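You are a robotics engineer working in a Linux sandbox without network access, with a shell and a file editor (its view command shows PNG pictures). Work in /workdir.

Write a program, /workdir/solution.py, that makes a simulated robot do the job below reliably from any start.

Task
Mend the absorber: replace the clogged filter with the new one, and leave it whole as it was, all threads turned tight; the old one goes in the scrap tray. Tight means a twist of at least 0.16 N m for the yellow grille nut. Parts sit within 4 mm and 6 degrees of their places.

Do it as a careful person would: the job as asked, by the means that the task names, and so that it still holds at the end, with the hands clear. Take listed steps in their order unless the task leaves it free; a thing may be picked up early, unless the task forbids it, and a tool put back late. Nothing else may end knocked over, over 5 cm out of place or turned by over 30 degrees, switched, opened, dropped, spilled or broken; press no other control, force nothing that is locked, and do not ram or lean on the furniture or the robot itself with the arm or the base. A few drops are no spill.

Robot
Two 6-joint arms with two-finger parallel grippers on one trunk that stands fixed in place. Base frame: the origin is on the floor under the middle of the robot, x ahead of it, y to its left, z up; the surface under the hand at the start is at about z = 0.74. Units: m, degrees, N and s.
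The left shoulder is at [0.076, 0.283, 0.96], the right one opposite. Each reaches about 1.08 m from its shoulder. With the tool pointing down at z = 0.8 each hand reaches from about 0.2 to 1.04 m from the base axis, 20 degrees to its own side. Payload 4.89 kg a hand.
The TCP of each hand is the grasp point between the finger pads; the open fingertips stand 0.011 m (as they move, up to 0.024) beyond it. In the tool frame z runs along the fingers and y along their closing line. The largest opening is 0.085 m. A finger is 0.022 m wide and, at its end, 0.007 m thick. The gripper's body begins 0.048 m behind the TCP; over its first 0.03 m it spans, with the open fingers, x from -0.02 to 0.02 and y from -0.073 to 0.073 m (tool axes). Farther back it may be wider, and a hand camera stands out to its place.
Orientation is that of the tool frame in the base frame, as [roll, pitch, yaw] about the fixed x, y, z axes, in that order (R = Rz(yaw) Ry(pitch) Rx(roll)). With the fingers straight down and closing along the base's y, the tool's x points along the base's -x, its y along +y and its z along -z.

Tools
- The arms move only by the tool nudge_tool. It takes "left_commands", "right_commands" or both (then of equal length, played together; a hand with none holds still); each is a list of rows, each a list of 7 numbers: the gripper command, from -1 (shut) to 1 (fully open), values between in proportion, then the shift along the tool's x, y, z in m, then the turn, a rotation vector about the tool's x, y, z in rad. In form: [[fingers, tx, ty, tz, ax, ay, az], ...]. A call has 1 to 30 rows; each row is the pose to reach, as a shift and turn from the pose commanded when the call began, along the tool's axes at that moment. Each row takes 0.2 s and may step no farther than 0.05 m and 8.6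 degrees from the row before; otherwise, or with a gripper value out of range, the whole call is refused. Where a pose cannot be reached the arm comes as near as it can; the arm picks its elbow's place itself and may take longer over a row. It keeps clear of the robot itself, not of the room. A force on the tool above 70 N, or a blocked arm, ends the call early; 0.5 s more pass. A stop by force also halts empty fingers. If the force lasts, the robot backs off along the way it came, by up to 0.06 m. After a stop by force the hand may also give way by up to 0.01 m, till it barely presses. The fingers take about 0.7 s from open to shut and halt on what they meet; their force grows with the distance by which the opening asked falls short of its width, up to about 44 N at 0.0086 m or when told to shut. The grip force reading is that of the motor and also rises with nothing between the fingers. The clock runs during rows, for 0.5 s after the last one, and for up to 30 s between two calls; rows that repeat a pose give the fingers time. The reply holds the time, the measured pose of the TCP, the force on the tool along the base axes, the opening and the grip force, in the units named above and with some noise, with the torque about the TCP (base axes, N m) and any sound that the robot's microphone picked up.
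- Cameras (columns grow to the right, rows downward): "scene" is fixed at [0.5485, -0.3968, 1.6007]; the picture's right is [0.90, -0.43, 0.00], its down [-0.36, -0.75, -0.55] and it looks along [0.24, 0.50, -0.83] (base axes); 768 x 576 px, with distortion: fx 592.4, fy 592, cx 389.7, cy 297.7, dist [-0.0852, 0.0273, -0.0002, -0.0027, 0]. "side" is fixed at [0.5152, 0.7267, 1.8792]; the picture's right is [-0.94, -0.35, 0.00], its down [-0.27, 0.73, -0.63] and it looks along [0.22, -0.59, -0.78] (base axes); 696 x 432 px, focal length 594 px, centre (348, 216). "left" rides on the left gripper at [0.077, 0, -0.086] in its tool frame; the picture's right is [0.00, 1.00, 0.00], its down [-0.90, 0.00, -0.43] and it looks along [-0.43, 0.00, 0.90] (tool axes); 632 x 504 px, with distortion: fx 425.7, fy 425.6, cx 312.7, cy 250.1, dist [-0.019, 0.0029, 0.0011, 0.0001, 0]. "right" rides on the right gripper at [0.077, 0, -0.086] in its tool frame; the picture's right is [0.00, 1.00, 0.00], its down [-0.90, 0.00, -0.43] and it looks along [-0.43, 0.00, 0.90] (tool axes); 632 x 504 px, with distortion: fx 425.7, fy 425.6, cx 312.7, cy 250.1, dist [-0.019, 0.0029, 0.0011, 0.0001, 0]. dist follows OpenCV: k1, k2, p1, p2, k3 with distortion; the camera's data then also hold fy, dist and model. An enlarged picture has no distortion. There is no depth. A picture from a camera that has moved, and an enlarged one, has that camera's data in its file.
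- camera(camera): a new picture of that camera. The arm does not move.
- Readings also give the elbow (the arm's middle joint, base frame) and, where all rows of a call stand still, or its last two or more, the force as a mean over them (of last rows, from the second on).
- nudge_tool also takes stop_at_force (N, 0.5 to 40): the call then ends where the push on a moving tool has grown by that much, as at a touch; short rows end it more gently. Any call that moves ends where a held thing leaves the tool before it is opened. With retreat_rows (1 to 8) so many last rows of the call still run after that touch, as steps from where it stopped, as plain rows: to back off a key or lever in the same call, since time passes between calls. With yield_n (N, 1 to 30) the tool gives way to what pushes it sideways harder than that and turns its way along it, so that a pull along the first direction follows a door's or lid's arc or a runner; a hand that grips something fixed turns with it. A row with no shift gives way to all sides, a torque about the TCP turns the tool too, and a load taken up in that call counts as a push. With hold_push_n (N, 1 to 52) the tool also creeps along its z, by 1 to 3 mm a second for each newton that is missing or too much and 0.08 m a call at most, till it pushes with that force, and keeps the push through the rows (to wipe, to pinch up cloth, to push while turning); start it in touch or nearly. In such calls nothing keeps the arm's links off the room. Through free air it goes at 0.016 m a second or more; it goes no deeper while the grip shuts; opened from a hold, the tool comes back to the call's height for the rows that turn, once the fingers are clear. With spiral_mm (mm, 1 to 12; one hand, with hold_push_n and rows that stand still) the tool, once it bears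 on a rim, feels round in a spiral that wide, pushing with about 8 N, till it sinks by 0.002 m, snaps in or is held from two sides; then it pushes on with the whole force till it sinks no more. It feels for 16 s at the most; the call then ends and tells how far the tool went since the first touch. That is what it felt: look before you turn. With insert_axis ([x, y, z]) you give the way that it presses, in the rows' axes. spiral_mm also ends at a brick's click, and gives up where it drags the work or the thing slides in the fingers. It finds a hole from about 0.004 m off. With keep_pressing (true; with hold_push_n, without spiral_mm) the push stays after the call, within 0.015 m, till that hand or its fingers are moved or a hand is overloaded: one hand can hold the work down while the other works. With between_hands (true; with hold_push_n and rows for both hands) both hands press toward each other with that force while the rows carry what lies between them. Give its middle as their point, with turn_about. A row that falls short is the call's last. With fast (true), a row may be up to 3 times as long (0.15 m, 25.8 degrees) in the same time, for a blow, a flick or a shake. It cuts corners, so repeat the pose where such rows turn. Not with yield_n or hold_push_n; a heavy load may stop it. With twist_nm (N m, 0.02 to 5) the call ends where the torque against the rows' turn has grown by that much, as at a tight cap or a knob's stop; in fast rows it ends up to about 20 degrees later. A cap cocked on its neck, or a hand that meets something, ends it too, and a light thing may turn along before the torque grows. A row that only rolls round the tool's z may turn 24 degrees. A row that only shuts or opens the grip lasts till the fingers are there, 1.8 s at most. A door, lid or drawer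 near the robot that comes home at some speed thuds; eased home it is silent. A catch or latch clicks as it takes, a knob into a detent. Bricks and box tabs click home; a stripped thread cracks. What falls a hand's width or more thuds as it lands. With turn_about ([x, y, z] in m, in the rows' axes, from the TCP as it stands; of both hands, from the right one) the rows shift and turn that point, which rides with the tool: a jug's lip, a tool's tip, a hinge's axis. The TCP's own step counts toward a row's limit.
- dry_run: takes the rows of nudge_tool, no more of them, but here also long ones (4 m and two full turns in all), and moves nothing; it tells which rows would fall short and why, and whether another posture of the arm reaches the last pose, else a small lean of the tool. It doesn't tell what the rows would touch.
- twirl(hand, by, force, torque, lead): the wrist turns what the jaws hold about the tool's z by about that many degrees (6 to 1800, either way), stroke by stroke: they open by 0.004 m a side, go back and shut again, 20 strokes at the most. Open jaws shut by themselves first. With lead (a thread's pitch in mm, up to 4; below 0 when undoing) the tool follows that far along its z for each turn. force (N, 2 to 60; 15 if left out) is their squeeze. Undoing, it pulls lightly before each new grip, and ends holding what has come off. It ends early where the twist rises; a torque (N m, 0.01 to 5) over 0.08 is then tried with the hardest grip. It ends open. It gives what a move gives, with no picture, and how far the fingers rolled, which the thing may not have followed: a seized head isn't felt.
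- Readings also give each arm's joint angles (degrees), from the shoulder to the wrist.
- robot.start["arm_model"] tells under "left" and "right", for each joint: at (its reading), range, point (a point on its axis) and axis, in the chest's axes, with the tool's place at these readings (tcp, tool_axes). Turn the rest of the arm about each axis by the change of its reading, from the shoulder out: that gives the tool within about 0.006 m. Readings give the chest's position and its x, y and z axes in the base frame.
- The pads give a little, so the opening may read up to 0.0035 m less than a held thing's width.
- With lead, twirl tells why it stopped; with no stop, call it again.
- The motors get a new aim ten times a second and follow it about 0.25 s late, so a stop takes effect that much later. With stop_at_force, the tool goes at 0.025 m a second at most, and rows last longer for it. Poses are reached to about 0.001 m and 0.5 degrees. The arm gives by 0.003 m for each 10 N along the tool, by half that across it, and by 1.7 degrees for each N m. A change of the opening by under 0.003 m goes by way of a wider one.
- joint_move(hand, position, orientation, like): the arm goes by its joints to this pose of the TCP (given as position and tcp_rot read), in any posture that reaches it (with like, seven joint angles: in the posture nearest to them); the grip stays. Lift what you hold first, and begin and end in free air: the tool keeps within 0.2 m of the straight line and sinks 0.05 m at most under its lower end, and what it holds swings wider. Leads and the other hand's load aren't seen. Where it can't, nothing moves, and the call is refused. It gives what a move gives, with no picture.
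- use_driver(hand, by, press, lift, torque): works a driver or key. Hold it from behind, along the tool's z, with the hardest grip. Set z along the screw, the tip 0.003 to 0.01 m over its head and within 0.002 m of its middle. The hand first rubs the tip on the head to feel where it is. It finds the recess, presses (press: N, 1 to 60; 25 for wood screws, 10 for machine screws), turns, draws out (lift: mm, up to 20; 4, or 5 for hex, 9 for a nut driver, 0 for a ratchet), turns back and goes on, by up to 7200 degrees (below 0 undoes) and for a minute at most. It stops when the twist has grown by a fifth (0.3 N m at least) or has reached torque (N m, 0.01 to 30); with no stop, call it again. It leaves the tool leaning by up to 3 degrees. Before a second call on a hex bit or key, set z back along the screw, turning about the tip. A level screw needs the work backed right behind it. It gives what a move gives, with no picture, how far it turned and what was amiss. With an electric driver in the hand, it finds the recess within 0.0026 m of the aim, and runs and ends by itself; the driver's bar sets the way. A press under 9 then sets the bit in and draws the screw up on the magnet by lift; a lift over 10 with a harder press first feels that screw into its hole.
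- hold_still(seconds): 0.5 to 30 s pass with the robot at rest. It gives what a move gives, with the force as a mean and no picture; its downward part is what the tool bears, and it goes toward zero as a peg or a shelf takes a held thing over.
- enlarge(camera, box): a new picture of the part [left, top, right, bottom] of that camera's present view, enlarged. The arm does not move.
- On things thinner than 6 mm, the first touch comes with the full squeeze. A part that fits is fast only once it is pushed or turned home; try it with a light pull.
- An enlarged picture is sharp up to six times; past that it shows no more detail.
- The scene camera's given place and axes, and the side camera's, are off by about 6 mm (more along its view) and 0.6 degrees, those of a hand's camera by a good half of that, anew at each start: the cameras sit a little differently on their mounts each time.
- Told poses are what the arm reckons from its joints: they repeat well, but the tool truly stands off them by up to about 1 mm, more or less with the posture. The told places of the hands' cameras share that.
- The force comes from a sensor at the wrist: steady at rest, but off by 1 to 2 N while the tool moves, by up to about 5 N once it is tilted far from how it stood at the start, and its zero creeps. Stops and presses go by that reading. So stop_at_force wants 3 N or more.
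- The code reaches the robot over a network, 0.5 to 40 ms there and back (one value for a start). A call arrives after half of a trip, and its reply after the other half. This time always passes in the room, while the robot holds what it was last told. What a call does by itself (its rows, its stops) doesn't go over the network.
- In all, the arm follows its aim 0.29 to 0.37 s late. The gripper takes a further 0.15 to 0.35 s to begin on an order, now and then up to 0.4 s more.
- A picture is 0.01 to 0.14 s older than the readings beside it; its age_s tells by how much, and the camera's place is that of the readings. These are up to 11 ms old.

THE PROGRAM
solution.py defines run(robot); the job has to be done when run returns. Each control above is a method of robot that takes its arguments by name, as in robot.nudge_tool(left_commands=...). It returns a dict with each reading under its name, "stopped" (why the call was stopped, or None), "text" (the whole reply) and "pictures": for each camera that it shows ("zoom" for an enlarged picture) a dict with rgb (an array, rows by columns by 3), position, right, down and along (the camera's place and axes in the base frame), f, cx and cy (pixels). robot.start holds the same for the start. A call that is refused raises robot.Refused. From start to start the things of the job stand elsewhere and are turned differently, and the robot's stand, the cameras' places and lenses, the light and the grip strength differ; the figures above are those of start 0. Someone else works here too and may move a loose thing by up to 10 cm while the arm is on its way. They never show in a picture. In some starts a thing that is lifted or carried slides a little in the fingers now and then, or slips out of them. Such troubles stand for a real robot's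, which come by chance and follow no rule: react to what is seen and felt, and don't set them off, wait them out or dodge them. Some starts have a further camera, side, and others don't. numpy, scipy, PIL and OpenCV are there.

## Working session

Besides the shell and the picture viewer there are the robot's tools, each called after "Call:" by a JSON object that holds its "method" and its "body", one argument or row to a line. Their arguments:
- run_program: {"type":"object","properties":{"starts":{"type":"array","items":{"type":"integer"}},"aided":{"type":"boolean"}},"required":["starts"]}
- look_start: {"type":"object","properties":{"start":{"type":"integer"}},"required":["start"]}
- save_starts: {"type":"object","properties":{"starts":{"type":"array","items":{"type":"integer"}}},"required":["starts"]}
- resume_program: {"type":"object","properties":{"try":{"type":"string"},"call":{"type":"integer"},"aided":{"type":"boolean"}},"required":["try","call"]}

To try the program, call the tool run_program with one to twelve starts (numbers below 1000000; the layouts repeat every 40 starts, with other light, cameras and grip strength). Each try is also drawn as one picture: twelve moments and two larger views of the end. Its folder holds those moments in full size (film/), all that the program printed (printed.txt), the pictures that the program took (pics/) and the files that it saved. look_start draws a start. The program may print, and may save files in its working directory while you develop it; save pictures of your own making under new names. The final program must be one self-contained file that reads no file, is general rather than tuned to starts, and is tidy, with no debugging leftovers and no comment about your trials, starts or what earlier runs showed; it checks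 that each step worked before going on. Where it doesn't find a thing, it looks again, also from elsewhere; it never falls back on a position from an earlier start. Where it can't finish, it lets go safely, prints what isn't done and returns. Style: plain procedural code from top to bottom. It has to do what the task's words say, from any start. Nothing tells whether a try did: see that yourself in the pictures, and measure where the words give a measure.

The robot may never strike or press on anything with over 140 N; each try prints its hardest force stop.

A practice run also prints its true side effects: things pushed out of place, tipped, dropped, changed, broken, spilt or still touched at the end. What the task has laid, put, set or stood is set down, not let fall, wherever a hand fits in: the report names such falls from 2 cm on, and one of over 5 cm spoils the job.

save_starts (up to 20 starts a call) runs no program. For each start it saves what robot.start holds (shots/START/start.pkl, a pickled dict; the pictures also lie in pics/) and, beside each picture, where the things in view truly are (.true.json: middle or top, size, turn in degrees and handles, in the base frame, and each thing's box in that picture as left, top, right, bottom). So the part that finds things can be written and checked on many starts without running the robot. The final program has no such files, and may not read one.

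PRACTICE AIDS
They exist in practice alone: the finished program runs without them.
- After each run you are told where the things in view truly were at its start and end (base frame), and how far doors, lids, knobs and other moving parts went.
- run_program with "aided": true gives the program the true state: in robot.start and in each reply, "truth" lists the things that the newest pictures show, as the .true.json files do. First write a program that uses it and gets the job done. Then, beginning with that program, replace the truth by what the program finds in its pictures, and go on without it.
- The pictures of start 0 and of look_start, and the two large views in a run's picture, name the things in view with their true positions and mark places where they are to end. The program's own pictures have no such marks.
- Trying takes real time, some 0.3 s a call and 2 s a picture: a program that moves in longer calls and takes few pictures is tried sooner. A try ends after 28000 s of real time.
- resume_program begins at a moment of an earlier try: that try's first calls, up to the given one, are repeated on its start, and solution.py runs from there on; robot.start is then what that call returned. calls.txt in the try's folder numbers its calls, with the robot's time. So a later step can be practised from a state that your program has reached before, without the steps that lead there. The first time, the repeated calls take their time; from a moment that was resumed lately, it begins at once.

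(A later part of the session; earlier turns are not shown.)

```bash
cd /workdir && cat src/a_geom.py src/c_arm.py src/dev_shim.py build.sh tmp/ed.py tmp/res.py tmp/dr.sh
```

```text
"""Replace the clogged filter of the fume absorber and put the absorber together again.

Poses are 4 x 4 matrices in the base frame. Every part has its origin in the middle of its top
face, z up; a filter's bar runs along its x, the grille's handle along its y. Parts are found by
fitting their edges to the hand cameras' pictures, and every grip, landing and thread is felt.
"""
from contextlib import suppress
from itertools import product

import cv2
import numpy as np
from scipy.optimize import least_squares, minimize
from scipy.spatial.transform import Rotation

inv = np.linalg.inv

# Sizes in m. Heights count from the top of the housing.
MAT = -0.075
TRAY_FLOOR = MAT + 0.004
POCKET_FLOOR = -0.037
MOUTH = 0.0597  # half the width of the opening for the filters
STUD_TOP = 0.0112
STUD_SPAN = 0.073
PLATE = 0.004
FILTER_HEIGHT = 0.018
NUT_HEIGHT = 0.016
NUT_WIDTH = 0.028
WHEEL = 0.009  # the height of a nut's wheel; the rest of it is a narrow hub
HANDLE_HEIGHT = 0.016
PITCH = 0.001
HOUSING_ABOVE_TABLE = 0.087
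TABLE = 0.74
SEATS = {"left nut": (0, STUD_SPAN, PLATE + NUT_HEIGHT), "right nut": (0, -STUD_SPAN, PLATE + NUT_HEIGHT),
         "grille": (0, 0, PLATE), "dust filter": (0, 0, POCKET_FLOOR + 2 * FILTER_HEIGHT),
         "new filter": (0, 0, POCKET_FLOOR + FILTER_HEIGHT), "clogged filter": (0, 0, POCKET_FLOOR + FILTER_HEIGHT)}

TIGHT = 0.29  # N m, well above the 0.16 that is asked and below what the fingers can hold

S = {}  # what the program knows about the robot and the parts


class Trouble(Exception):
    """A step did not work out; the message says what was seen or felt."""


# ---------------------------------------------------------------- poses

def frame(x=0.0, y=0.0, z=0.0, yaw=0.0):
    c, s = np.cos(np.radians(yaw)), np.sin(np.radians(yaw))
    return np.array([[c, -s, 0, x], [s, c, 0, y], [0, 0, 1, z], [0, 0, 0, 1.0]])


def motion(shift=(0, 0, 0), turn=(0, 0, 0)):
    """A shift and a turn (rotation vector, degrees) as a matrix."""
    pose = frame(*shift)
    pose[:3, :3] = Rotation.from_rotvec(np.array(turn, float), degrees=True).as_matrix()
    return pose


DOWN = motion(turn=(0, 180, 0))


def carry(pose, points):
    return np.asarray(points) @ pose[:3, :3].T + pose[:3, 3]


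def raised(pose, height):
    return frame(z=height) @ pose


def backed(pose, distance):
    """A hand's pose drawn back as steeply as it can be without moving along the closing line."""
    way = np.array([0, 0, 1]) - pose[2, 1] * pose[:3, 1]
    return frame(*way / np.linalg.norm(way) * distance) @ pose


def wrap(angle, period=360.0):
    return (angle + period / 2) % period - period / 2


def lean_and_yaw(pose):
    """Split an orientation into a yaw and, after it, a lean about a level axis (degrees)."""
    up = pose[:3, 2]
    axis = np.cross([0, 0, 1], up)
    sine = np.linalg.norm(axis)
    lean = axis / max(sine, 1e-9) * np.degrees(np.arctan2(sine, up[2]))
    flat = motion(turn=-lean) @ pose
    return lean, np.degrees(np.arctan2(flat[1, 0], flat[0, 0]))


def yaw_of(pose):
    return lean_and_yaw(pose)[1]


def tilt_of(pose):
    return np.degrees(np.arccos(np.clip(pose[..., 2, 2], -1, 1)))


def tumbled(pose):
    return tilt_of(pose) > 8


def gap(a, b):
    """The level distance between two poses."""
    return np.linalg.norm(a[:2, 3] - b[:2, 3])



def seat(name):
    """Where a part sits in the whole absorber."""
    return S["parts"]["housing"] @ frame(*SEATS[name])


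# ---------------------------------------------------------------- moving the arms

SIDE = {"left": 1, "right": -1}
OPEN = 0.085
ROLL_LIMIT = 150  # degrees either way that the last joint is used for
CRUISE = 0.09  # the TCP's height over the housing at which an empty hand clears everything


def order(control, **arguments):
    reply = getattr(S["robot"], control)(**arguments)
    S["readings"].update(reply)
    return reply


def hand_pose(hand):
    """The TCP's pose, with z pointing back up the tool and the camera on the side of -x."""
    pose = frame(*S["readings"][hand + "_position"])
    pose[:3, :3] = Rotation.from_euler("xyz", S["readings"][hand + "_tcp_rot"], degrees=True).as_matrix()
    return pose @ DOWN


def opening(hand):
    return S["readings"][hand + "_grip_width"]


def gripping(hand, width):
    return max(width - 0.0035, 0.0005) < opening(hand) < width + 0.004


def posture(hand, poses):
    """For one pose or many: the heading of the arm's plane, how much farther it could stretch, the wrist's height."""
    up = poses[..., :3, 2]
    wrist = poses[..., :3, 3] + 0.242 * up - S["shoulder"][hand]
    x, y = wrist[..., 0], wrist[..., 1]
    heading = np.arctan2(y, x) + SIDE[hand] * np.arcsin(0.134 / np.maximum(np.hypot(x, y), 0.134))
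    across = np.stack([-np.sin(heading), np.cos(heading), 0 * heading], -1)
    link = np.cross(across, up)
    span = wrist - 0.1 * link / np.linalg.norm(link, axis=-1, keepdims=True)
    span -= across * (span * across).sum(-1, keepdims=True)
    height = np.minimum(wrist[..., 2], span[..., 2]) + S["shoulder"][hand][2]
    return np.degrees(heading), 0.817 - np.linalg.norm(span, axis=-1), height


def wrist_yaw(hand, pose):
    """The pose's yaw, counted so that the last joint stays inside its range."""
    heading = posture(hand, pose)[0]
    return heading + wrap(yaw_of(pose) - heading)


def within_reach(hand, pose, spare=0.006):
    """The pose, drawn in toward the shoulder as far as the arm needs."""
    for _ in range(3):
        way = S["shoulder"][hand][:2] - pose[:2, 3]
        pose = frame(*way / np.linalg.norm(way) * max(spare - posture(hand, pose)[1], 0)) @ pose
    return pose


def play(hand, rows, **stops):
    """Play shifts and turns along the tool's axes; tells why they were stopped, if they were."""
    fingers = 2 * S["fingers"][hand] / OPEN - 1
    reply = order("nudge_tool", **{hand + "_commands": [[fingers, *map(float, row)] for row in rows]}, **stops)
    held = S["held"].get(hand)
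    if held and not gripping(hand, held["width"]):
        raise Trouble(f"the {held['name']} has slipped out of the fingers")
    return reply["stopped"]


def set_fingers(hand, width):
    S["fingers"][hand] = width
    play(hand, np.zeros((3, 6)))


def press(hand, depth=0.0, aside=(0, 0)):
    """Push down by so much and stand still; gives the mean force on the tool."""
    shift = (*aside, -depth) @ (hand_pose(hand) @ DOWN)[:3, :3]
    play(hand, [(*shift, 0, 0, 0)] * 3)
    return np.array(S["readings"].get(hand + "_mean force", S["readings"][hand + "_ft_force"]))


def roll(hand, angle, axis=(0, 0), **stops):
    """Roll about a line along the tool through axis (x, y), clockwise from above for a positive angle."""
    count = int(abs(angle) / 23) + 1
    rows = [(0, 0, 0, 0, 0, np.radians(angle) * k / count) for k in range(1, count + 1)]
    return play(hand, rows, turn_about=[-float(axis[0]), float(axis[1]), 0.0], **stops)


def line(hand, start, goal, pace):
    """Poses from start to goal, no more than pace apart."""
    ends = []
    for pose in (start, goal):
        yaw = wrist_yaw(hand, pose)
        lean = Rotation.from_matrix((frame(yaw=-yaw) @ pose)[:3, :3]).as_rotvec(degrees=True)
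        ends.append(np.array([*pose[:3, 3], yaw, *lean]))
    change = ends[1] - ends[0]
    count = int(max(np.linalg.norm(change[:3]) / pace, (abs(change[3]) + np.linalg.norm(change[4:])) / 8)) + 1
    return [frame(*p[:4]) @ motion(turn=p[4:]) for p in np.linspace(*ends, count + 1)[1:]]


def follow(hand, poses, **stops):
    for first in range(0, len(poses), 22):
        start = hand_pose(hand)
        way = line(hand, start, poses[first], 0.045)[:-1] + poses[first:first + 22]
        steps = [inv(start @ DOWN) @ pose @ DOWN for pose in way[:30]]
        stopped = play(hand, [(*s[:3, 3], *Rotation.from_matrix(s[:3, :3]).as_rotvec()) for s in steps], **stops)
        if stopped:
            return stopped
    return None


def move(hand, goal, pace=0.02):
    stopped = follow(hand, line(hand, hand_pose(hand), goal, pace) + [goal])
    if stopped:
        raise Trouble(f"the {hand} hand was stopped: {stopped}")


def feel(hand, goal, force=4, pace=0.002):
    """Go slowly toward a pose; tells whether something was touched on the way."""
    return bool(follow(hand, line(hand, hand_pose(hand), goal, pace), stop_at_force=force))


def safe_height(hand, pose):
    """The height at which a hand that is turned this way, and what it holds, passes over all parts."""
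    held = S["held"].get(hand)
    tops = [corner_heights(name, at).max() for name, at in S["parts"].items() if not held or name != held["name"]]
    top = max([PLATE + NUT_HEIGHT] + tops)
    if held:
        return pose[2, 3] + top + 0.018 - corner_heights(held["name"], pose @ held["pose"]).min()
    return S["level"] + max(CRUISE, top + 0.05)


def fly(hand, goal):
    """Go up, across and down to a pose."""
    start = hand_pose(hand)
    safe = max(safe_height(hand, start), safe_height(hand, goal))
    first, last = (raised(pose, max(safe - pose[2, 3], 0)) for pose in (start, goal))
    if gap(start, goal) < 0.01 and abs(wrist_yaw(hand, start) - wrist_yaw(hand, goal)) < 10:
        return move(hand, goal)
    poses = []
    for a, b in ((start, first), (first, last), (last, goal)):
        if not np.allclose(a, b):
            poses += line(hand, a, b, 0.03 if S["held"].get(hand) else 0.04) + [b]
    stopped = follow(hand, [within_reach(hand, pose) for pose in poses[:-1]] + [goal])
    if stopped:
        raise Trouble(f"the {hand} hand was stopped: {stopped}")


def rest(hand):
    """Take a hand back to its own side, high over the table."""
    goal = frame(*S["shoulder"][hand] + (0.44, 0.03 * SIDE[hand], 0.09))
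    if gap(hand_pose(hand), goal) > 0.02:
        fly(hand, goal)


def travel(hand, goal):
    """Take a hand to a pose, with the other one out of its way."""
    rest("right" if hand == "left" else "left")
    fly(hand, goal)


def picture(hand):
    taken = order("camera", camera=hand)["pictures"][hand]
    return make_view(taken, hand, hand_pose(hand), opening(hand))


def look(hand, at, height, yaw=0.0):
    """A picture from an empty hand, taken about so high over a pose."""
    S["fingers"][hand] = OPEN
    z = max(at[2, 3] + height, safe_height(hand, at))
    travel(hand, within_reach(hand, frame(*at[:2, 3], z, yaw), 0.015))
    return picture(hand)


# ================================================================ dev shim
import pickle as _pk, time as _time, traceback as _tb
np.set_printoptions(precision=4, suppress=True, linewidth=200)
_LOG = open('log.txt', 'w')
_N = [0]
_TR = {}
def log(*a): print(*a, file=_LOG, flush=True)
def P(T):
    if T is None: return 'None'
    l, y = lean_and_yaw(T); return '[%.4f %.4f %.4f] yaw %.1f lean %.1f %.1f' % (*T[:3, 3], y, *l[:2])
_order = order
_TN = {'grille': 'blue grille', 'dust filter': 'white dust filter', 'left nut': 'yellow grille nut', 'right nut': 'yellow grille nut', 'tray': 'scrap tray', 'housing': 'absorber housing'}
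def truth_of(name):
    return [t for t in _TR.get('now', []) if t['name'] == _TN.get(name, name)]
def tstr(name):
    return ' '.join('T%s yaw %s tilt %s' % (t.get('centre', t.get('top')), t.get('yaw'), t.get('tilt')) for t in truth_of(name))
def order(control, **kw):
    r = _order(control, **kw); _N[0] += 1
    if 'truth' in r: _TR['now'] = r['truth']
    if control == 'nudge_tool':
        h = 'left' if 'left_commands' in kw else 'right'; rows = kw[h + '_commands']
        log('   %d t%.0f %s n%d %s F%s Tz%s w%.4f q6 %.0f %s %s' % (_N[0], r['time_s'], h[0], len(rows), P(hand_pose(h)), r.get(h + '_mean force', r[h + '_ft_force']), r[h + '_torque'][2], r[h + '_grip_width'], r[h + '_joint angles'][6], {k: v for k, v in kw.items() if 'commands' not in k and k != 'turn_about'} or '', ('STOP ' + r['stopped'].replace('the force on the tool changed by as much as was asked', 'touch').replace('; the commanded pose is now the measured one', '')[:110]) if r['stopped'] else ''))
        for l in r['text'].split('\n'):
            if not l.startswith(('left_', 'right_', 'chest', 'time_s', 'stopped')) and 'joints allow' not in l and l.strip(): log('      |', l[:200])
    return r
_picture = picture
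_VIEWS = []
def picture(hand):
    v = _picture(hand); v['n'] = _N[0]
    log('   %d picture %s' % (_N[0], hand))
    _VIEWS.append(dict(n=_N[0], hand=hand, opening=opening(hand), mount=dict(S['mount']), level=S['level'], truth=_TR.get('now'), held=dict(S['held']), parts={k: p.copy() for k, p in S['parts'].items()}, pose=hand_pose(hand)))
    return v
_recognise = recognise
def recognise(view, name, around, radius, *a, **k):
    t = _time.time(); p = _recognise(view, name, around, radius, *a, **k)
    log('  recognise', name, 'r', radius, P(p), '' if p is None else np.round(agreement(view, name, p), 2), tstr(name), '%.1fs' % (_time.time() - t))
    return p
def _wrap(name, show=lambda r: r):
    f = globals()[name]
    def g(*a, **k):
        log('>', name, *[P(x) if isinstance(x, np.ndarray) and x.shape == (4, 4) else x for x in a if isinstance(x, (str, float, int, np.ndarray))])
        try: r = f(*a, **k)
        except Trouble as e:
            log('!', name, e); raise
        if r is not None: log('<', name, P(r) if isinstance(r, np.ndarray) and r.shape == (4, 4) else show(r))
        return r
    globals()[name] = g
for _n in ('solve_mount', 'touch_handle', 'locate', 'pick', 'put', 'unscrew', 'screw_on', 'in_hand', 'find_stud', 'tighten', 'set_aside', 'start_thread', 'let_go', 'in_place'):
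    if _n in globals(): _wrap(_n)
_in_hand = in_hand
def in_hand(hand, view):
    name = S['held'][hand]['name']; at = view['at']
    for t in truth_of(name):
        c = carry(inv(at), t['centre'])
        if np.linalg.norm(c) < 0.06: log('  true in hand', name, c, 'yaw', t.get('yaw'), 'tilt', t.get('tilt'), 'nominal', P(S['held'][hand]['pose']))
    log('  nominal', P(S['held'][hand]['pose']))
    r = _in_hand(hand, view)
    log('  agreement', np.round(agreement(view, name, at @ r), 2))
    return r
_SNAPS = {}
_STEP = [None]
def _snap(word):
    _SNAPS[_N[0]] = _pk.dumps(dict(S={k: v for k, v in S.items() if k not in ('robot', 'readings', 'cells')}, step=_STEP[0]))
    log(word, _N[0], *(_STEP[0] or ()))
_bring = bring
def bring(name, place):
    _STEP[0] = (name, place); _snap('snapshot')
    _DROP['armed'] = DROPS and _DROP['rng'].random() < (DROPS.get(name, 0))
    return _bring(name, place)
_seek = seek
def seek(name):
    _snap('seeksnap'); p = _seek(name)
    log('< seek', name, P(p), 'tilt %.1f' % tilt_of(p), 'centre', carry(p, (0, 0, -SHAPES[name]['height'] / 2)), tstr(name))
    return p
_likeliest = likeliest
def likeliest(views, name, around, radius):
    t = _time.time(); p, w = _likeliest(views, name, around, radius)
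    log('  likeliest', name, len(views), P(p), 'worth %.2f' % w, tstr(name), '%.1fs' % (_time.time() - t))
    return p, w
DROPS = {}
_DROP = dict(armed=False, rng=np.random.default_rng(0))
_order2 = order
def order(control, **kw):
    if control == 'nudge_tool' and _DROP['armed']:
        h = 'left' if 'left_commands' in kw else 'right'; rows = kw[h + '_commands']
        if S['held'].get(h) and len(rows) >= 7:
            _DROP['armed'] = False
            k = int(_DROP['rng'].integers(1, len(rows) - 3)); w = 2 * (S['held'][h]['width'] + 0.012) / OPEN - 1
            log('DROP', S['held'][h]['name'], 'row', k, 'of', len(rows))
            _order2(control, **{h + '_commands': rows[:k] + [[w] + list(r[1:]) for r in rows[k:k + 3]]})
            return _order2(control, **{h + '_commands': [[-1, 0, 0, 0, 0, 0, 0]] * 3})
    return _order2(control, **kw)
RESUME = None
PROBE = False
def _probe():
    _DROP['armed'] = False
    for name in sorted(S['tight'], reverse=True):
        hand = fitter(name); start = over_nut(hand, S['parts'][name], 0); S['fingers'][hand] = NUT_WIDTH + ROOM
        travel(hand, within_reach(hand, raised(start, 0.022), 0.0005)); feel(hand, start, 5, 0.003)
        zero = regrip(hand, S['parts'][name], 0); tw = []; sign = 1 if 'left' in name else -1
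        for _ in range(14):
            roll(hand, sign * 2); tw.append(round(S['readings'][hand + '_torque'][2] - zero, 2))
            if sign > 0 and tw[-1] > 0.26: break
        log('PROBE', name, tw); print('probe', name, tw)
        release(hand, NUT_WIDTH)
def _resume(robot):
    import base64, zlib
    d = _pk.loads(zlib.decompress(base64.b64decode(RESUME[1])))
    _N[0] = RESUME[0]
    S.clear(); S.update(chance=np.random.default_rng(0), tight=set(), mat=(np.array([-0.177,-0.43]),np.array([0.158,0.43]))); S.update(d['S']); S.update(robot=robot, readings=dict(robot.start))
    if 'bare' in S:
        x, y = np.meshgrid(np.arange(-0.3, 0.3, CELL), np.arange(-0.5, 0.5, CELL), indexing="ij")
        S["cells"] = carry(S["parts"]["housing"], np.stack([x, y, 0 * x + MAT], -1))
    if 'probe' in globals(): return probe(robot)
    globals()['begin'] = lambda r: None
    globals()['survey'] = lambda: None
    del STEPS[:STEPS.index(tuple(d['step']))]
    _run(robot)
_plan = plan
def plan(name, place, setbacks, firm):
    t = _time.time(); r = _plan(name, place, setbacks, firm)
    log('  plan', name, place, None if r is None else (r[0], P(r[1]['pose']), r[1]['width'], P(r[2]), 'tilts %.0f %.0f' % (tilt_of(S['parts'][name] @ r[1]['pose']), tilt_of(r[2] @ r[1]['pose']))), '%.1fs' % (_time.time() - t))
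    return r
_solve = solve_mount
def solve_mount(hand, views, give):
    g = _solve(hand, views, give)
    log('  residuals', [round(float(np.abs(misfit(v, g, match_edges(v, 'grille', g, 2.5))).mean()), 2) for v in views], [round(float(agreement(v, 'grille', g)[0]), 2) for v in views])
    return g
_run = run
def run(robot):
    t = _time.time()
    _DROP['rng'] = np.random.default_rng(int(1e4 * abs(sum(robot.start['left_position']) + sum(robot.start['right_position']))))
    try:
        _resume(robot) if RESUME else _run(robot)
        if PROBE: _probe()
    except Exception: log(_tb.format_exc()); raise
    finally:
        _pk.dump(dict(views=_VIEWS, mount=S.get('mount'), eye2=S.get('eye in hand'), level=S.get('level'), parts=S.get('parts'), bare=S.get('bare'), snaps=_SNAPS), open('state.pkl', 'wb'))
        log('real', _time.time() - t, 'calls', _N[0])
#!/bin/sh
cd /workdir
if [ "$1" = final ]; then cat src/[a-f]_*.py > solution.py; else cat src/[a-f]_*.py src/dev_shim.py > solution.py; fi
python -m pyflakes solution.py 2>/dev/null | head; python -c "import ast;ast.parse(open('/workdir/solution.py').read())"; wc -l solution.py
def sub(f, a, b, n=1):
    s=open(f).read(); assert s.count(a)>=1, (f, a); assert n==0 or s.count(a)==n, (f,a,s.count(a)); open(f,'w').write(s.replace(a,b))
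def between(f, a, b, new):
    s=open(f).read(); i=s.index(a); j=s.index(b,i) if b else len(s); open(f,'w').write(s[:i]+new+s[j:])
A,B,C,D,E_,F,SH=['/workdir/src/'+x for x in ('a_geom.py','b_vision.py','c_arm.py','d_find.py','e_plan.py','f_hands.py','dev_shim.py')]
# usage: res.py RUN CALL [probe.py]  -> appends the snapshot to a dev build
import sys,pickle,base64,zlib,subprocess
run,call=sys.argv[1],int(sys.argv[2])
d=pickle.load(open('/workdir/runs/%s/state.pkl'%run,'rb'))
if 'snaps' in d and d['snaps']: b=d['snaps'][max(k for k in d['snaps'] if k<=call)]
else:
    import numpy as np
    v=[v for v in d['views'] if v['n']<=call][-1]
    b=pickle.dumps(dict(S={'mount':d['mount'],'eye in tool':d['eye'],'level':d['level'],'parts':v['parts'],'held':v['held'],'fingers':{'left':0.085,'right':0.085},'shoulder':{'left':np.array([0.06,0.42,0.96]),'right':np.array([0.06,-0.42,0.96])}},step=None))
subprocess.run(['/workdir/build.sh'])
with open('/workdir/solution.py','a') as f:
    f.write('RESUME = (%d, %r)\n'%(call,base64.b64encode(zlib.compress(b)).decode()))
    if len(sys.argv)>3: f.write(open(sys.argv[3]).read())
#!/bin/sh
# dr.sh GLOB : drops and recoveries
for d in runs/$1; do echo "== $d"; grep -E '^DROP|^< seek|^  likeliest|^! (pick|put|set_aside|unscrew|screw_on|start_thread|locate|let_go)|^real|Traceback' $d/log.txt | grep -v 'has slipped' | sed -e 's/  likeliest [a-z]* *[a-z]* \([12]\) .*worth \([0-9.]*\) .*/L\1:\2/' -e 's/ yaw [-0-9.]* lean [-0-9.]* [-0-9.]*//' -e 's/^< seek [a-z ]*\[[^]]*\]/=>/' -e 's/ yaw [-0-9.]* tilt/ t/g' | tr '\n' ' ' | sed 's/DROP/\nDROP/g' | cut -c1-${2:-400}; echo; done
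```

```bash
cd /workdir && cat src/b_vision.py
```

```text
# ---------------------------------------------------------------- what the parts look like

def rim(x, y, half_x, half_y, step=0.003):
    """Samples along a rectangle, one row each: the point and the way out."""
    rows = []
    for nx, ny, out, half in ((1, 0, half_x, half_y), (-1, 0, half_x, half_y),
                              (0, 1, half_y, half_x), (0, -1, half_y, half_x)):
        count = max(1, round(2 * half / step) - 1)
        for t in (np.arange(count) - (count - 1) / 2) * step:
            rows.append([x + nx * out + abs(ny) * t, y + ny * out + abs(nx) * t, 0, nx, ny, 0])
    return np.array(rows)


def ring(radius, count):
    angle = np.arange(count) * 2 * np.pi / count
    out = np.stack([np.cos(angle), np.sin(angle), 0 * angle], 1)
    return np.hstack([radius * out, out])


def hole(outline):
    return outline * [1, 1, 1, -1, -1, -1]


def edge(outline, sign, hidden=0.0, seen=0.0):
    """An outline with how it shows in a picture.

    sign is 1 where the part's colour channel falls on the way out, -1 where it rises, and half of
    that where it mostly does so. hidden and seen are the depth of the edge under the top where the
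    camera does not see the wall and where it does; nan leaves it out there.
    """
    return np.hstack([outline, np.tile([sign, hidden, seen], (len(outline), 1))])


def pads(step):
    return hole(np.vstack([rim(0, y, 0.0521, 0.0232, step) for y in (-0.0289, 0.0289)]))


def black_filter(pad_sign):
    return [edge(rim(0, 0, 0.055, 0.055), -0.5, 0, FILTER_HEIGHT), edge(pads(0.004), pad_sign, 0, np.nan),
            edge(pads(0.004), 1, np.nan, 0), edge(pads(0.004), -1, np.nan, 0.011)]


SLOTS = hole(np.vstack([rim(x, 0.012 * k, 0.02, 0.0035, 0.006) for x in (-0.031, 0.031) for k in range(-4, 5)]))
NUT = dict(channel="yellow", period=0, height=NUT_HEIGHT, half=(0.014, 0.014), colour=dict(gold=(0.22, 9)),
           edges=[edge(ring(0.0138, 48), 1, 0, 0.009), edge(hole(ring(0.0031, 20)), 1)])
FILTER = dict(period=180, height=FILTER_HEIGHT, half=(0.055, 0.055))
SHAPES = {
    "left nut": NUT,
    "right nut": NUT,
    "grille": dict(channel="blue", period=180, height=PLATE, half=(0.063, 0.085), colour=dict(blue=(0.35, 9)),
                   edges=[edge(rim(0, 0, 0.063, 0.085), 1, 0, PLATE), edge(SLOTS, 1, 0, np.nan)]),
    "dust filter": dict(FILTER, channel="white", colour=dict(white=(0.85, 9), brown=(-0.15, 0.2)),
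                        edges=[edge(rim(0, 0, 0.0553, 0.0553, 0.004), 1), edge(pads(0.002), 1)]),
    "clogged filter": dict(FILTER, channel="black", colour=dict(white=(0, 1.4), brown=(0.19, 9)),
                           edges=black_filter(-0.5)),
    "new filter": dict(FILTER, channel="black", colour=dict(white=(0, 0.8), brown=(-0.2, 0.19)),
                       edges=black_filter(0.5)),
    "tray": dict(channel="red", period=180, height=0.022, half=(0.075, 0.08), hollow=0.067,
                 edges=[edge(rim(0, 0, 0.075, 0.08), 1, 0.001, 0.01)]),
    "housing": dict(channel="white", period=180, height=-MAT, half=(0.068, 0.088), hollow=0.05,
                    edges=[edge(hole(rim(0, 0, MOUTH, MOUTH, 0.002)), 1)]),
    "stud": dict(channel="steel", period=0, half=(0.003, 0.003), edges=[edge(ring(0.002, 24), 1)]),
}


def channel(view, name):
    """A picture of one quality, scaled so that the edges of the parts are steps of 0.1 to 1."""
    if name not in view:
        r, g, b = np.moveaxis(cv2.GaussianBlur(view["rgb"].astype(np.float32), (0, 0), 0.8), 2, 0)
        total = r + g + b + 60
        view["white"] = 1.5 * total / np.percentile(total, 90)
        view["steel"] = r / (np.percentile(r, 90) + 1)
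        view["black"] = 0.7 * np.log(total - 20)
        view["blue"] = 3 * (b - r) / total
        view["brown"] = 3 * (np.minimum(r, g) - b) / total
        view["yellow"] = np.maximum(np.minimum(r, g) - b, 0) / 150
        view["red"] = 2 * (r - g) / total
        view["gold"] = view["brown"] - 1.5 * np.abs(view["red"])
    return view[name]


# ---------------------------------------------------------------- cameras

def eye_of(shot):
    eye = frame(*shot["position"])
    eye[:3, :3] = Rotation.from_matrix(np.array([shot[k] for k in ("right", "down", "along")]).T).as_matrix()
    return eye


def true_eye(view):
    return view["eye"] @ S["mount"].get(view["hand"], np.eye(4))


def project(view, points):
    local = carry(inv(true_eye(view)), points)
    depth = np.maximum(local[..., 2], 1e-3)
    x, y = np.clip(local[..., 0] / depth, -1.5, 1.5), np.clip(local[..., 1] / depth, -1.5, 1.5)
    k1, k2, p1, p2, k3 = view.get("dist", np.zeros(5))
    r2 = x * x + y * y
    scale = 1 + r2 * (k1 + r2 * (k2 + r2 * k3))
    u = x * scale + 2 * p1 * x * y + p2 * (r2 + 2 * x * x)
    v = y * scale + 2 * p2 * x * y + p1 * (r2 + 2 * y * y)
    return np.stack([view["f"] * u + view["cx"], view.get("fy", view["f"]) * v + view["cy"]], -1)


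def sample(image, pixels, border=cv2.BORDER_REPLICATE):
    pixels = pixels.astype(np.float32)
    return cv2.remap(image, pixels[..., 0], pixels[..., 1], cv2.INTER_LINEAR, borderMode=border)


def fingertip(width):
    """How far the fingertips stand beyond the TCP at this opening."""
    return np.interp(width, [0, 0.015, 0.03, 0.043, 0.06, 0.085], [0.0232, 0.0231, 0.0226, 0.0214, 0.0185, 0.011])


def hide(view, body, margin=3):
    """Mark what lies behind a convex body as hidden."""
    outline = cv2.convexHull(project(view, body).round().astype(np.int32))
    cv2.fillConvexPoly(view["clear"], outline, 0)
    cv2.polylines(view["clear"], [outline], True, 0, 2 * margin)


def make_view(shot, hand, at, width):
    """A picture from a hand at a pose, with a mask of the pixels that the fingers, so wide open, leave clear."""
    view = dict(shot, hand=hand, at=at, eye=at @ S["eye in hand"][hand])
    view["clear"] = np.pad(np.ones(np.array(shot["rgb"].shape[:2]) - 6, np.float32), 3)
    half, tip = width / 2, fingertip(width)
    links = [(0.011, [(half, tip), (half + 0.008, tip), (half, tip - 0.04), (half + 0.008, tip - 0.04)]),
             (0.012, [(half + 0.004, tip - 0.007), (half + 0.014, tip - 0.007),
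                      (half + 0.002, tip - 0.06), (half + 0.018, tip - 0.06)]),
             (0.016, [(half + 0.002, tip - 0.036), (half + 0.032, tip - 0.036),
                      (0.002 + half / 3, -0.065), (0.07, -0.05)])]
    for side, (breadth, outline) in product((-1, 1), links):
        body = [(x, side * y, -z) for x in (-breadth, breadth) for y, z in outline]
        hide(view, carry(at, body), 3 if hand in S["mount"] else 16)
    return view


# ---------------------------------------------------------------- fitting edges

STEADY = 2  # an edge's step has to be so many times its unevenness along the edge


def shown_edges(view, shape, pose):
    """The edge samples that show from where the camera is, each at the depth at which it shows."""
    edges = np.vstack(SHAPES[shape]["edges"])
    facing = ((carry(inv(pose), true_eye(view)[:3, 3]) - edges[:, :3]) * edges[:, 3:6]).sum(1) > 0
    edges[:, 2] = -np.where(facing, edges[:, 8], edges[:, 7])
    return edges[~np.isnan(edges[:, 2])]


def behind_housing(view, points):
    """Which of the points the housing hides from the camera."""
    if "housing" not in S["parts"]:
        return np.zeros(len(points), bool)
    eye, points = (carry(inv(S["parts"]["housing"]), p) for p in (true_eye(view)[:3, 3], points))
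    on_top = points + (eye - points) * points[:, 2:] / (points[:, 2:] - eye[2])
    through_mouth = np.abs([points[:, :2], on_top[:, :2]]).max((0, 2)) < MOUTH - 0.001
    return (points[:, 2] < -0.003) & (np.abs(on_top[:, :2]) < SHAPES["housing"]["half"]).all(1) & ~through_mouth


def match_edges(view, shape, pose, reach):
    """Seek the edge samples in view within so many pixels: points, pixels found, normals, weights."""
    edges = shown_edges(view, shape, pose)
    pixels = project(view, carry(pose, edges[:, :3]))
    seen = sample(view["clear"], pixels[None], cv2.BORDER_CONSTANT)[0] > 0.99
    seen &= ~behind_housing(view, carry(pose, edges[:, :3]))
    edges, pixels = edges[seen], pixels[seen]
    if not seen.any():
        return edges[:, :3], pixels, pixels, np.zeros(0)
    along = project(view, carry(pose, edges[:, :3] + 1e-4 * np.cross(edges[:, 3:6], [0, 0, 1]))) - pixels
    along /= np.linalg.norm(along, axis=1, keepdims=True) + 1e-12
    normals = along[:, ::-1] * [1, -1] * np.sign(edges[:, 6:7])
    steps = np.arange(-reach - 1.0, reach + 1.01, 0.5)
    across = pixels[:, None] + steps[None, :, None] * normals[:, None]
    image = channel(view, SHAPES[shape]["channel"])
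    spread = (-4, -2, 0, 2, 4) if SHAPES[shape]["period"] else (-1, 0, 1)
    profiles = np.array([sample(image, across + k * along[:, None]) for k in spread])
    falls = profiles[..., :-2] - profiles[..., 2:]
    fall = np.where(np.abs(edges[:, 6:7]) < 1, np.abs(falls.mean(0)), falls.mean(0))
    fall *= sample(view["clear"], across[:, 1:-1]) > 0.99
    steps = steps[1:-1]
    peaks = (fall[:, 1:-1] >= fall[:, :-2]) & (fall[:, 1:-1] > fall[:, 2:]) & (fall > STEADY * falls.std(0))[:, 1:-1]
    score = peaks * fall[:, 1:-1] / (1 + (steps[1:-1] / reach) ** 2)
    rows, best = np.arange(len(edges)), score.argmax(1) + 1
    before, top, after = fall[rows, best - 1], fall[rows, best], fall[rows, best + 1]
    offset = steps[best] + 0.5 * np.clip(0.5 * (before - after) / np.minimum(before - 2 * top + after, -1e-9), -1, 1)
    weights = np.clip((top - 0.008) / 0.025, 0, 1) * (score.max(1) > 0)
    return edges[:, :3], pixels + offset[:, None] * normals, normals, weights


def misfit(view, pose, match):
    points, found, normals, weights = match
    return ((project(view, carry(pose, points)) - found) * normals).sum(1) * weights


def agreement(view, shape, pose):
    """The share of the edge samples in view that lie on an edge, and the share that is in view."""
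    slack = 0.9 + 0.0003 * view["f"] / np.linalg.norm(pose[:3, 3] - view["eye"][:3, 3])
    match = match_edges(view, shape, pose, slack + 2)
    good = (match[3] > 0.2) & (np.abs(misfit(view, pose, match)) < slack * match[3])
    return good.sum() / max(len(good), 1), len(good) / len(shown_edges(view, shape, pose))


def tint(view, shape):
    """Which of the pixels that the fingers leave clear have the part's colour."""
    if shape not in view:
        view[shape] = view["clear"].copy()
        for quality, (low, high) in SHAPES[shape].get("colour", {}).items():
            view[shape] *= (low < channel(view, quality)) & (channel(view, quality) < high)
    return view[shape]


def has_colour(view, shape, poses):
    """For many poses at once: does much of the part's face show the part's colour there?"""
    face = np.array(list(product((-0.6, 0, 0.6), (-0.7, -0.4, 0.4, 0.7), (0,)))) * (*SHAPES[shape]["half"], 0)
    pixels = project(view, face @ poses[:, :3, :3].transpose(0, 2, 1) + poses[:, None, :3, 3])
    right, clear = (sample(mask, pixels, cv2.BORDER_CONSTANT).sum(1) for mask in (tint(view, shape), view["clear"]))
    return right > 0.4 * clear


FLAT = (30, 30, 0, 0, 0, 30)  # how far a pose may give, in mm and degrees along the part's axes
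UPRIGHT = (30, 30, 30, 0, 0, 30)
LOOSE = (30, 30, 10, 10, 10, 30)


def nudged(pose, change):
    return pose @ motion(change[:3] * 1e-3, change[3:])


def fit(views, shape, pose, give=FLAT, reaches=(7, 5, 4, 2.5, 2.5)):
    """Draw a part's pose onto the edges in one or more pictures."""
    def misfits(change):
        moved = nudged(pose, change * give)
        return np.concatenate([misfit(view, moved, match) for view, match in zip(views, matches)] + [change])

    give = np.array(give, float) * [1, 1, 1, 1, 1, SHAPES[shape]["period"] > 0]
    change = np.zeros(6)
    for reach in reaches:
        matches = [match_edges(view, shape, nudged(pose, change * give), reach) for view in views]
        change = least_squares(misfits, change, loss="cauchy", f_scale=reach / 4, x_scale=0.03, max_nfev=25).x
    return nudged(pose, change * give)


def search(view, shape, around, radius, count=3):
    """The likeliest level poses of a part at the height of a pose, within a radius of it."""
    cell = max(0.0015 if SHAPES[shape]["period"] else 0.001, radius / 200)
    size = int(np.hypot(*SHAPES[shape]["half"]) / cell) + 2
    ticks = np.arange(-int(radius / cell) - size, int(radius / cell) + size + 1) * cell
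    plane = np.stack(np.broadcast_arrays(ticks[:, None], ticks[None, :], 0.0), -1) + around[:3, 3]
    pixels = project(view, plane)
    image = cv2.GaussianBlur(sample(channel(view, SHAPES[shape]["channel"]), pixels), (0, 0), 0.8)
    clear = cv2.erode(sample(view["clear"], pixels, cv2.BORDER_CONSTANT), np.ones((3, 3))) > 0.99
    slopes = np.array(np.gradient(image))
    slopes *= clear / (np.hypot(*slopes) + 0.04)
    edges = np.vstack(SHAPES[shape]["edges"])
    edges = edges[np.nanmin(edges[:, 7:], axis=1) < 0.002]
    best, best_yaw = np.full(image.shape, -np.inf, np.float32), np.zeros(image.shape)
    for yaw in np.arange(0, max(SHAPES[shape]["period"], 1), 2.0):
        turn = frame(yaw=yaw)
        rows, columns = (carry(turn, edges[:, :3])[:, :2] / cell).round().astype(int).T + size
        score = 0
        for slope, fall in zip(slopes, (carry(turn, edges[:, 3:6])[:, :2] * np.sign(edges[:, 6:7])).T):
            kernel = np.zeros((2 * size + 1,) * 2, np.float32)
            np.add.at(kernel, (rows, columns), -fall)
            score = score + cv2.filter2D(slope, -1, kernel, borderType=cv2.BORDER_CONSTANT)
        best_yaw[score > best] = yaw
        best = np.maximum(best, score)
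    best[np.hypot(ticks[:, None], ticks[None, :]) > radius] = -np.inf
    poses = []
    while len(poses) < count and best.max() > 0:
        row, column = np.unravel_index(best.argmax(), best.shape)
        poses.append(frame(*plane[row, column], best_yaw[row, column]))
        best[max(row - 4, 0):row + 5, max(column - 4, 0):column + 5] = -np.inf
    return poses


# ---------------------------------------------------------------- parts that have fallen

WAYS = 16  # directions in a picture that edges are sorted by
NUT_BODY = np.array([[ring(radius, 24)[:, :3] - (0, 0, z) for z in (0, depth)]
                     for radius, depth in ((0.0138, WHEEL), (0.0065, NUT_HEIGHT))]).reshape(2, -1, 3)
NUT_END = np.array([ring(radius, 16)[:, :3] for radius in (0.002, 0.005, 0.0075)])  # in the bore, on and off the hub


def corners(shape):
    if SHAPES[shape] is NUT:
        return NUT_BODY[:, ::2].reshape(-1, 3)
    half_x, half_y = SHAPES[shape]["half"]
    return np.array(list(product((-half_x, half_x), (-half_y, half_y), (0, -SHAPES[shape]["height"]))))


def corner_heights(shape, poses):
    """The heights of a part's corners over the top of the housing, for one pose or many."""
    return poses[..., 2, 3:] + poses[..., 2, :3] @ corners(shape).T - S["level"]


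def ground(points):
    """The height of the surface under points: the mat's, or beyond its edge the table's."""
    local = carry(inv(S["parts"]["housing"]), points)[..., :2]
    on_mat = ((S["mat"][0] < local) & (local < S["mat"][1])).all(-1)
    return S["level"] + np.where(on_mat, MAT, -HOUSING_ABOVE_TABLE)


def edge_maps(view, shape, reach):
    """For each direction, how clearly an edge that falls that way runs within so many pixels."""
    slopes = np.array(np.gradient(cv2.GaussianBlur(channel(view, SHAPES[shape]["channel"]), (0, 0), 0.7)))
    slopes *= view["clear"] / (np.hypot(*slopes) + 0.01)
    maps = []
    for angle in np.arange(WAYS) * 2 * np.pi / WAYS:
        fall = np.maximum(-np.cos(angle) * slopes[1] - np.sin(angle) * slopes[0], 0).astype(np.float32) ** 6
        ends = np.round(7 + np.outer((7, -7), (-np.sin(angle), np.cos(angle)))).astype(int)
        stroke = cv2.line(np.zeros((15, 15), np.float32), *ends, 1)
        fall = cv2.filter2D(fall, -1, stroke / stroke.sum()) ** 2
        maps.append(cv2.GaussianBlur(cv2.dilate(fall, np.ones((2 * reach + 1,) * 2)), (0, 0), reach / 2))
    return np.array(maps)


def rough_merits(view, shape, poses, maps, count):
    """For many poses at once: how much of so many edge samples the maps bear out."""
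    edges = np.vstack(SHAPES[shape]["edges"])
    edges = edges[np.linspace(0, len(edges) - 1, count).astype(int)]
    turns, places = poses[:, :3, :3].transpose(0, 2, 1), poses[:, None, :3, 3]
    eyes = (true_eye(view)[:3, 3] - places) @ poses[:, :3, :3]
    depths = np.where(((eyes - edges[:, :3]) * edges[:, 3:6]).sum(2) > 0, edges[:, 8], edges[:, 7])
    points = edges[:, :3] @ turns + places - np.nan_to_num(depths)[..., None] * poses[:, None, :3, 2]
    pixels = project(view, points)
    along = project(view, points + 1e-3 * np.cross(edges[:, 3:6], [0, 0, 1]) @ turns) - pixels
    ways = np.arctan2(-along[..., 0], along[..., 1]) / np.pi + (edges[:, 6] < 0)
    ways = (ways * WAYS / 2).round().astype(int)
    u, v = np.moveaxis(np.clip(pixels, 0, np.array(maps.shape[:0:-1]) - 1).round().astype(int), 2, 0)
    found = np.maximum(maps[ways % WAYS, v, u], maps[(ways + WAYS // 2) % WAYS, v, u] * (np.abs(edges[:, 6]) < 1))
    shown = ~np.isnan(depths)
    faces_camera = eyes[:, 0, 2] > 0.35 * np.linalg.norm(eyes[:, 0], axis=1)
    can_rest = np.abs(corner_heights(shape, poses).min(1) - MAT / 2) < 0.02 - MAT / 2
    return (found * shown).sum(1) / shown.sum(1) * faces_camera * can_rest * has_colour(view, shape, poses)


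def scatter(view, shape, count):
    """Random poses, level or leaning, in which a part would lie where the picture shows its colour."""
    angles = S["chance"].uniform(0, (360, 70, 360), (count, 3))
    angles[:, 1] *= S["chance"].random(count) < 0.85
    poses = np.tile(np.eye(4), (count, 1, 1))
    poses[:, :3, :3] = Rotation.from_euler("zxz", angles, degrees=True).as_matrix()
    floors = MAT * np.minimum(S["chance"].uniform(-0.1, 2, count), 1)
    heights = floors - corner_heights(shape, poses).min(1)
    share = cv2.blur(tint(view, shape), (25, 25)).astype(float) ** 2 + 1e-6
    v, u = np.unravel_index(S["chance"].choice(share.size, count, p=share.ravel() / share.sum()), share.shape)
    eye = true_eye(view)
    rays = np.column_stack([u - view["cx"], v - view["cy"], np.full(count, view["f"])]) @ eye[:3, :3].T
    poses[:, :3, 3] = eye[:3, 3] + rays * ((heights - eye[2, 3]) / rays[:, 2])[:, None]
    return poses


def shaken(view, poses, size):
    """The poses, each moved at random by about so many mm and degrees, and most along the line of sight."""
    steps = S["chance"].normal(0, size, (len(poses), 7))
    sight = poses[:, :3, 3] - true_eye(view)[:3, 3]
    moved = poses.copy()
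    moved[:, :3, :3] @= Rotation.from_rotvec(steps[:, :3] * (1.5, 1.5, 0.8), degrees=True).as_matrix()
    moved[:, :3, 3] += 0.0008 * steps[:, 3:6] + 0.01 * steps[:, 6:] * sight
    return moved


def best_unlike(poses, merits, count):
    """The best of the poses, leaving out those that are much like a better one."""
    poses = poses[merits.argsort()[::-1]]
    keys = np.hstack([poses[:, :3, 3] / 0.012, poses[:, :2, 2] / 0.2]).round()
    return poses[np.sort(np.unique(keys, axis=0, return_index=True)[1])[:count]]


def search_fallen(view, shape, around, radius):
    """The likeliest poses of a part, level or leaning: the best of many random ones, improved step by step."""
    maps = edge_maps(view, shape, 6)
    poses = [around]
    for _ in range(12):
        some = scatter(view, shape, 30000)
        some = some[np.linalg.norm(some[:, :2, 3] - around[:2, 3], axis=1) < radius]
        if len(some):
            poses += list(best_unlike(some, rough_merits(view, shape, some, maps, 40), 120))
    poses = np.array(poses)
    for reach, keep in ((5, 300), (3, 50), (1, 5)):
        maps = edge_maps(view, shape, reach)
        merits = rough_merits(view, shape, poses, maps, 90)
        for _ in range(60000 // max(len(poses), 300)):
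            moved = shaken(view, poses, S["chance"].uniform(0.15, 0.6) * (reach + 1))
            new = rough_merits(view, shape, moved, maps, 90)
            poses[new > merits], merits = moved[new > merits], np.maximum(merits, new)
        poses = best_unlike(poses, merits, keep)
    return list(poses)


def nut_pose(x, y, z, yaw, tilt):
    """The pose of a nut from the middle of its wheel and the way that its axis leans."""
    return frame(x, y, z, yaw) @ motion(turn=(0, tilt, 0)) @ frame(z=WHEEL / 2)


def nut_crop(view, point):
    """The part of a picture round a point: its middle, and 1 for the nut's yellow against -1 for the rest."""
    middle = project(view, point)
    brown, clear = (cv2.getRectSubPix(image, (130, 130), middle) for image in (channel(view, "brown"), view["clear"]))
    divide = np.percentile(np.maximum(brown * clear, -0.15), (25, 95)).mean()
    return middle, clear * np.clip(8 * (brown - divide), -1, 1)


def nut_cover(view, crop, pose):
    """The yellow within a nut's outline less the rest, the outline's area, and how well its nearer end fits."""
    middle, yellow = crop
    drawn = np.zeros(yellow.shape, np.uint8)
    for body in project(view, carry(pose, NUT_BODY)) - middle + (len(yellow) - 1) / 2:
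        cv2.fillConvexPoly(drawn, cv2.convexHull((16 * body).astype(np.int32)), 255, cv2.LINE_AA, 4)
    sight = true_eye(view)[:3, 3] - pose[:3, 3]
    facing = pose[:3, 2] @ sight / np.linalg.norm(sight)
    rings = project(view, carry(pose, NUT_END - (0, 0, NUT_HEIGHT * (facing < 0))))
    bore, face, beside = sample(channel(view, "white"), rings).mean(1)
    hub = np.clip(1 - beside / face - 0.04, -0.04, 0.04)
    return (drawn * yellow).sum() / 255, drawn.sum() / 255, 0.1 * (1 - bore / face) - facing * hub


def fit_nut(views, guess):
    """The pose of a nut that may lie any way up, by its outline, and how well the pictures bear it out."""
    def covers(pose):
        return np.array([nut_cover(view, crop, pose) for view, crop in zip(views, crops)]).T

    def loss(change, start):
        yellow, area, end = covers(nut_pose(*start + change * steps))
        return -(yellow + area * end).sum()

    steps, middle = np.array([0.003, 0.003, 0.005, 20, 20]), carry(guess, (0, 0, -WHEEL / 2))
    crops = [nut_crop(view, middle) for view in views]
    starts = [(*middle, yaw + tilt, tilt) for tilt in (10, 45, 90, 135, 170) for yaw in range(0, 360, 90)]
    for count in (3, 1):
        fits = [minimize(loss, np.zeros(5), (start,), "Nelder-Mead",
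                         options=dict(initial_simplex=np.eye(6, 5), maxfev=300)) for start in np.array(starts)]
        starts = [starts[k] + fits[k].x * steps for k in np.argsort([each.fun for each in fits])[:count]]
    x, y, z, yaw, tilt = starts[0]
    yellow, area, _ = covers(nut_pose(x, y, z, yaw, tilt))
    pose = nut_pose(x, y, z, yaw, tilt - wrap(tilt, 90) * (abs(wrap(tilt, 90)) < 10))
    afloat = carry(pose, NUT_BODY)[..., 2].min() - ground(pose[:3, 3])
    return raised(pose, -afloat * (abs(afloat) < 0.004)), yellow.sum() / max(area.sum(), 1)
```

```bash
cd /workdir && ls runs | tail -30; grep -vE '^   [0-9]+ t' runs/024_start105/log.txt | awk '/snapshot .* grille housing/{f=1} f' | head -60 | cut -c1-220
```

```text
022_start25
022_start29
022_start38
022_start5
022_start6
022_start9
023_start41
023_start43
023_start46
023_start47
023_start51
023_start57
023_start60
023_start65
023_start69
023_start72
023_start76
023_start78
024_start101
024_start105
024_start110
024_start113
024_start122
024_start126
024_start131
024_start134
024_start139
024_start47
024_start60
024_start76
snapshot 331 grille housing
> locate grille
   333 picture left
  recognise grille r 0.12 [0.9075 0.4496 0.7568] yaw -0.5 lean 0.0 0.0 [0.99 1.  ] T[0.908, 0.45, 0.762] yaw -90.0 tilt 0 2.8s
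< locate [0.9075 0.4496 0.7568] yaw -0.5 lean 0.0 0.0
> in_place grille housing
< in_place False
  plan grille housing ('left', '[0.0000 0.0000 0.0261] yaw 90.0 lean 0.0 0.0', 0.0128, '[0.8700 0.1689 0.8318] yaw -0.3 lean 0.0 0.0', 'tilts 0 0') 0.2s
> locate housing left 89.7166000078091
   335 picture left
  recognise housing r 0.12 [0.8703 0.1689 0.8278] yaw -0.3 lean 0.0 0.0 [1. 1.] T[0.87, 0.169, 0.795] yaw -90.0 tilt 0 2.2s
< locate [0.8703 0.1689 0.8278] yaw -0.3 lean 0.0 0.0
> pick grille left
   337 picture left
> put left [0.8703 0.1689 0.8318] yaw -0.3 lean 0.0 0.0 housing
! put the grille has slipped out of the fingers
> let_go left
> let_go right
seeksnap 344 grille housing
   346 picture left
  likeliest grille 1 [0.8695 0.1689 0.8318] yaw 0.1 lean 0.0 0.0 worth 1.00 T[0.87, 0.169, 0.837] yaw -90.0 tilt 0 26.3s
   348 picture left
   350 picture left
  likeliest grille 2 [0.8695 0.1687 0.8318] yaw 0.0 lean 0.0 0.0 worth 0.99 T[0.87, 0.169, 0.837] yaw -90.0 tilt 0 58.8s
< seek grille [0.8695 0.1687 0.8318] yaw 0.0 lean 0.0 0.0 tilt 0.0 centre [0.8695 0.1687 0.8298] T[0.87, 0.169, 0.837] yaw -90.0 tilt 0
  plan grille housing ('left', '[0.0000 0.0000 0.0261] yaw -90.0 lean 0.0 0.0', 0.0128, '[0.8703 0.1689 0.8318] yaw -0.3 lean 0.0 0.0', 'tilts 0 0') 0.2s
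> locate housing left -90.29945568532018
   352 picture left
  recognise housing r 0.12 None  T[0.87, 0.169, 0.795] yaw -90.0 tilt 0 1.3s
seeksnap 352 grille housing
   354 picture left
  likeliest housing 1 [1.0682 0.0809 0.8231] yaw -6.4 lean -0.5 -3.1 worth 0.90 T[0.87, 0.169, 0.795] yaw -90.0 tilt 0 13.7s
   356 picture left
   358 picture left
  likeliest housing 2 [1.0639 0.0772 0.8383] yaw 170.4 lean -13.0 -58.5 worth 0.62 T[0.87, 0.169, 0.795] yaw -90.0 tilt 0 18.5s
< seek housing [1.0639 0.0772 0.8383] yaw -9.6 lean -13.0 -58.5 tilt 59.9 centre [1.0955 0.0701 0.8195] T[0.87, 0.169, 0.795] yaw -90.0 tilt 0
< locate [1.0639 0.0772 0.8383] yaw -9.6 lean -13.0 -58.5
> pick grille left
   360 picture left
> put left [1.0605 0.0779 0.8403] yaw -9.6 lean -13.0 -58.5 housing
   366 picture left
  true in hand grille [ 0.0001  0.0004 -0.0248] yaw -101.0 tilt 59 nominal [-0.0000 0.0000 -0.0261] yaw 90.0 lean 0.0 -0.0
  nominal [-0.0000 0.0000 -0.0261] yaw 90.0 lean 0.0 -0.0
> in_hand left
< in_hand [0.0004 0.0000 -0.0298] yaw 89.8 lean -1.0 0.2
  agreement [0.86 0.59]
      | the left forearm leant on something, up to 57 N
      | hardest press of base, trunk or arm so far: 57 N
      | the left forearm leant on something, up to 53 N
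      | hardest press of base, trunk or arm so far: 57 N
   371 picture left
  true in hand grille [ 0.0006 -0.0005 -0.0249] yaw -101.0 tilt 60 nominal [0.0004 0.0000 -0.0298] yaw 89.8 lean -1.0 0.2
  nominal [0.0004 0.0000 -0.0298] yaw 89.8 lean -1.0 0.2
> in_hand left
< in_hand [0.0004 0.0002 -0.0301] yaw 89.8 lean -0.8 0.0
  agreement [0.95 0.59]
      | hardest press of base, trunk or arm so far: 57 N
      | hardest press of base, trunk or arm so far: 57 N
      | the left forearm leant on something, up to 42 N
      | hardest press of base, trunk or arm so far: 57 N
```

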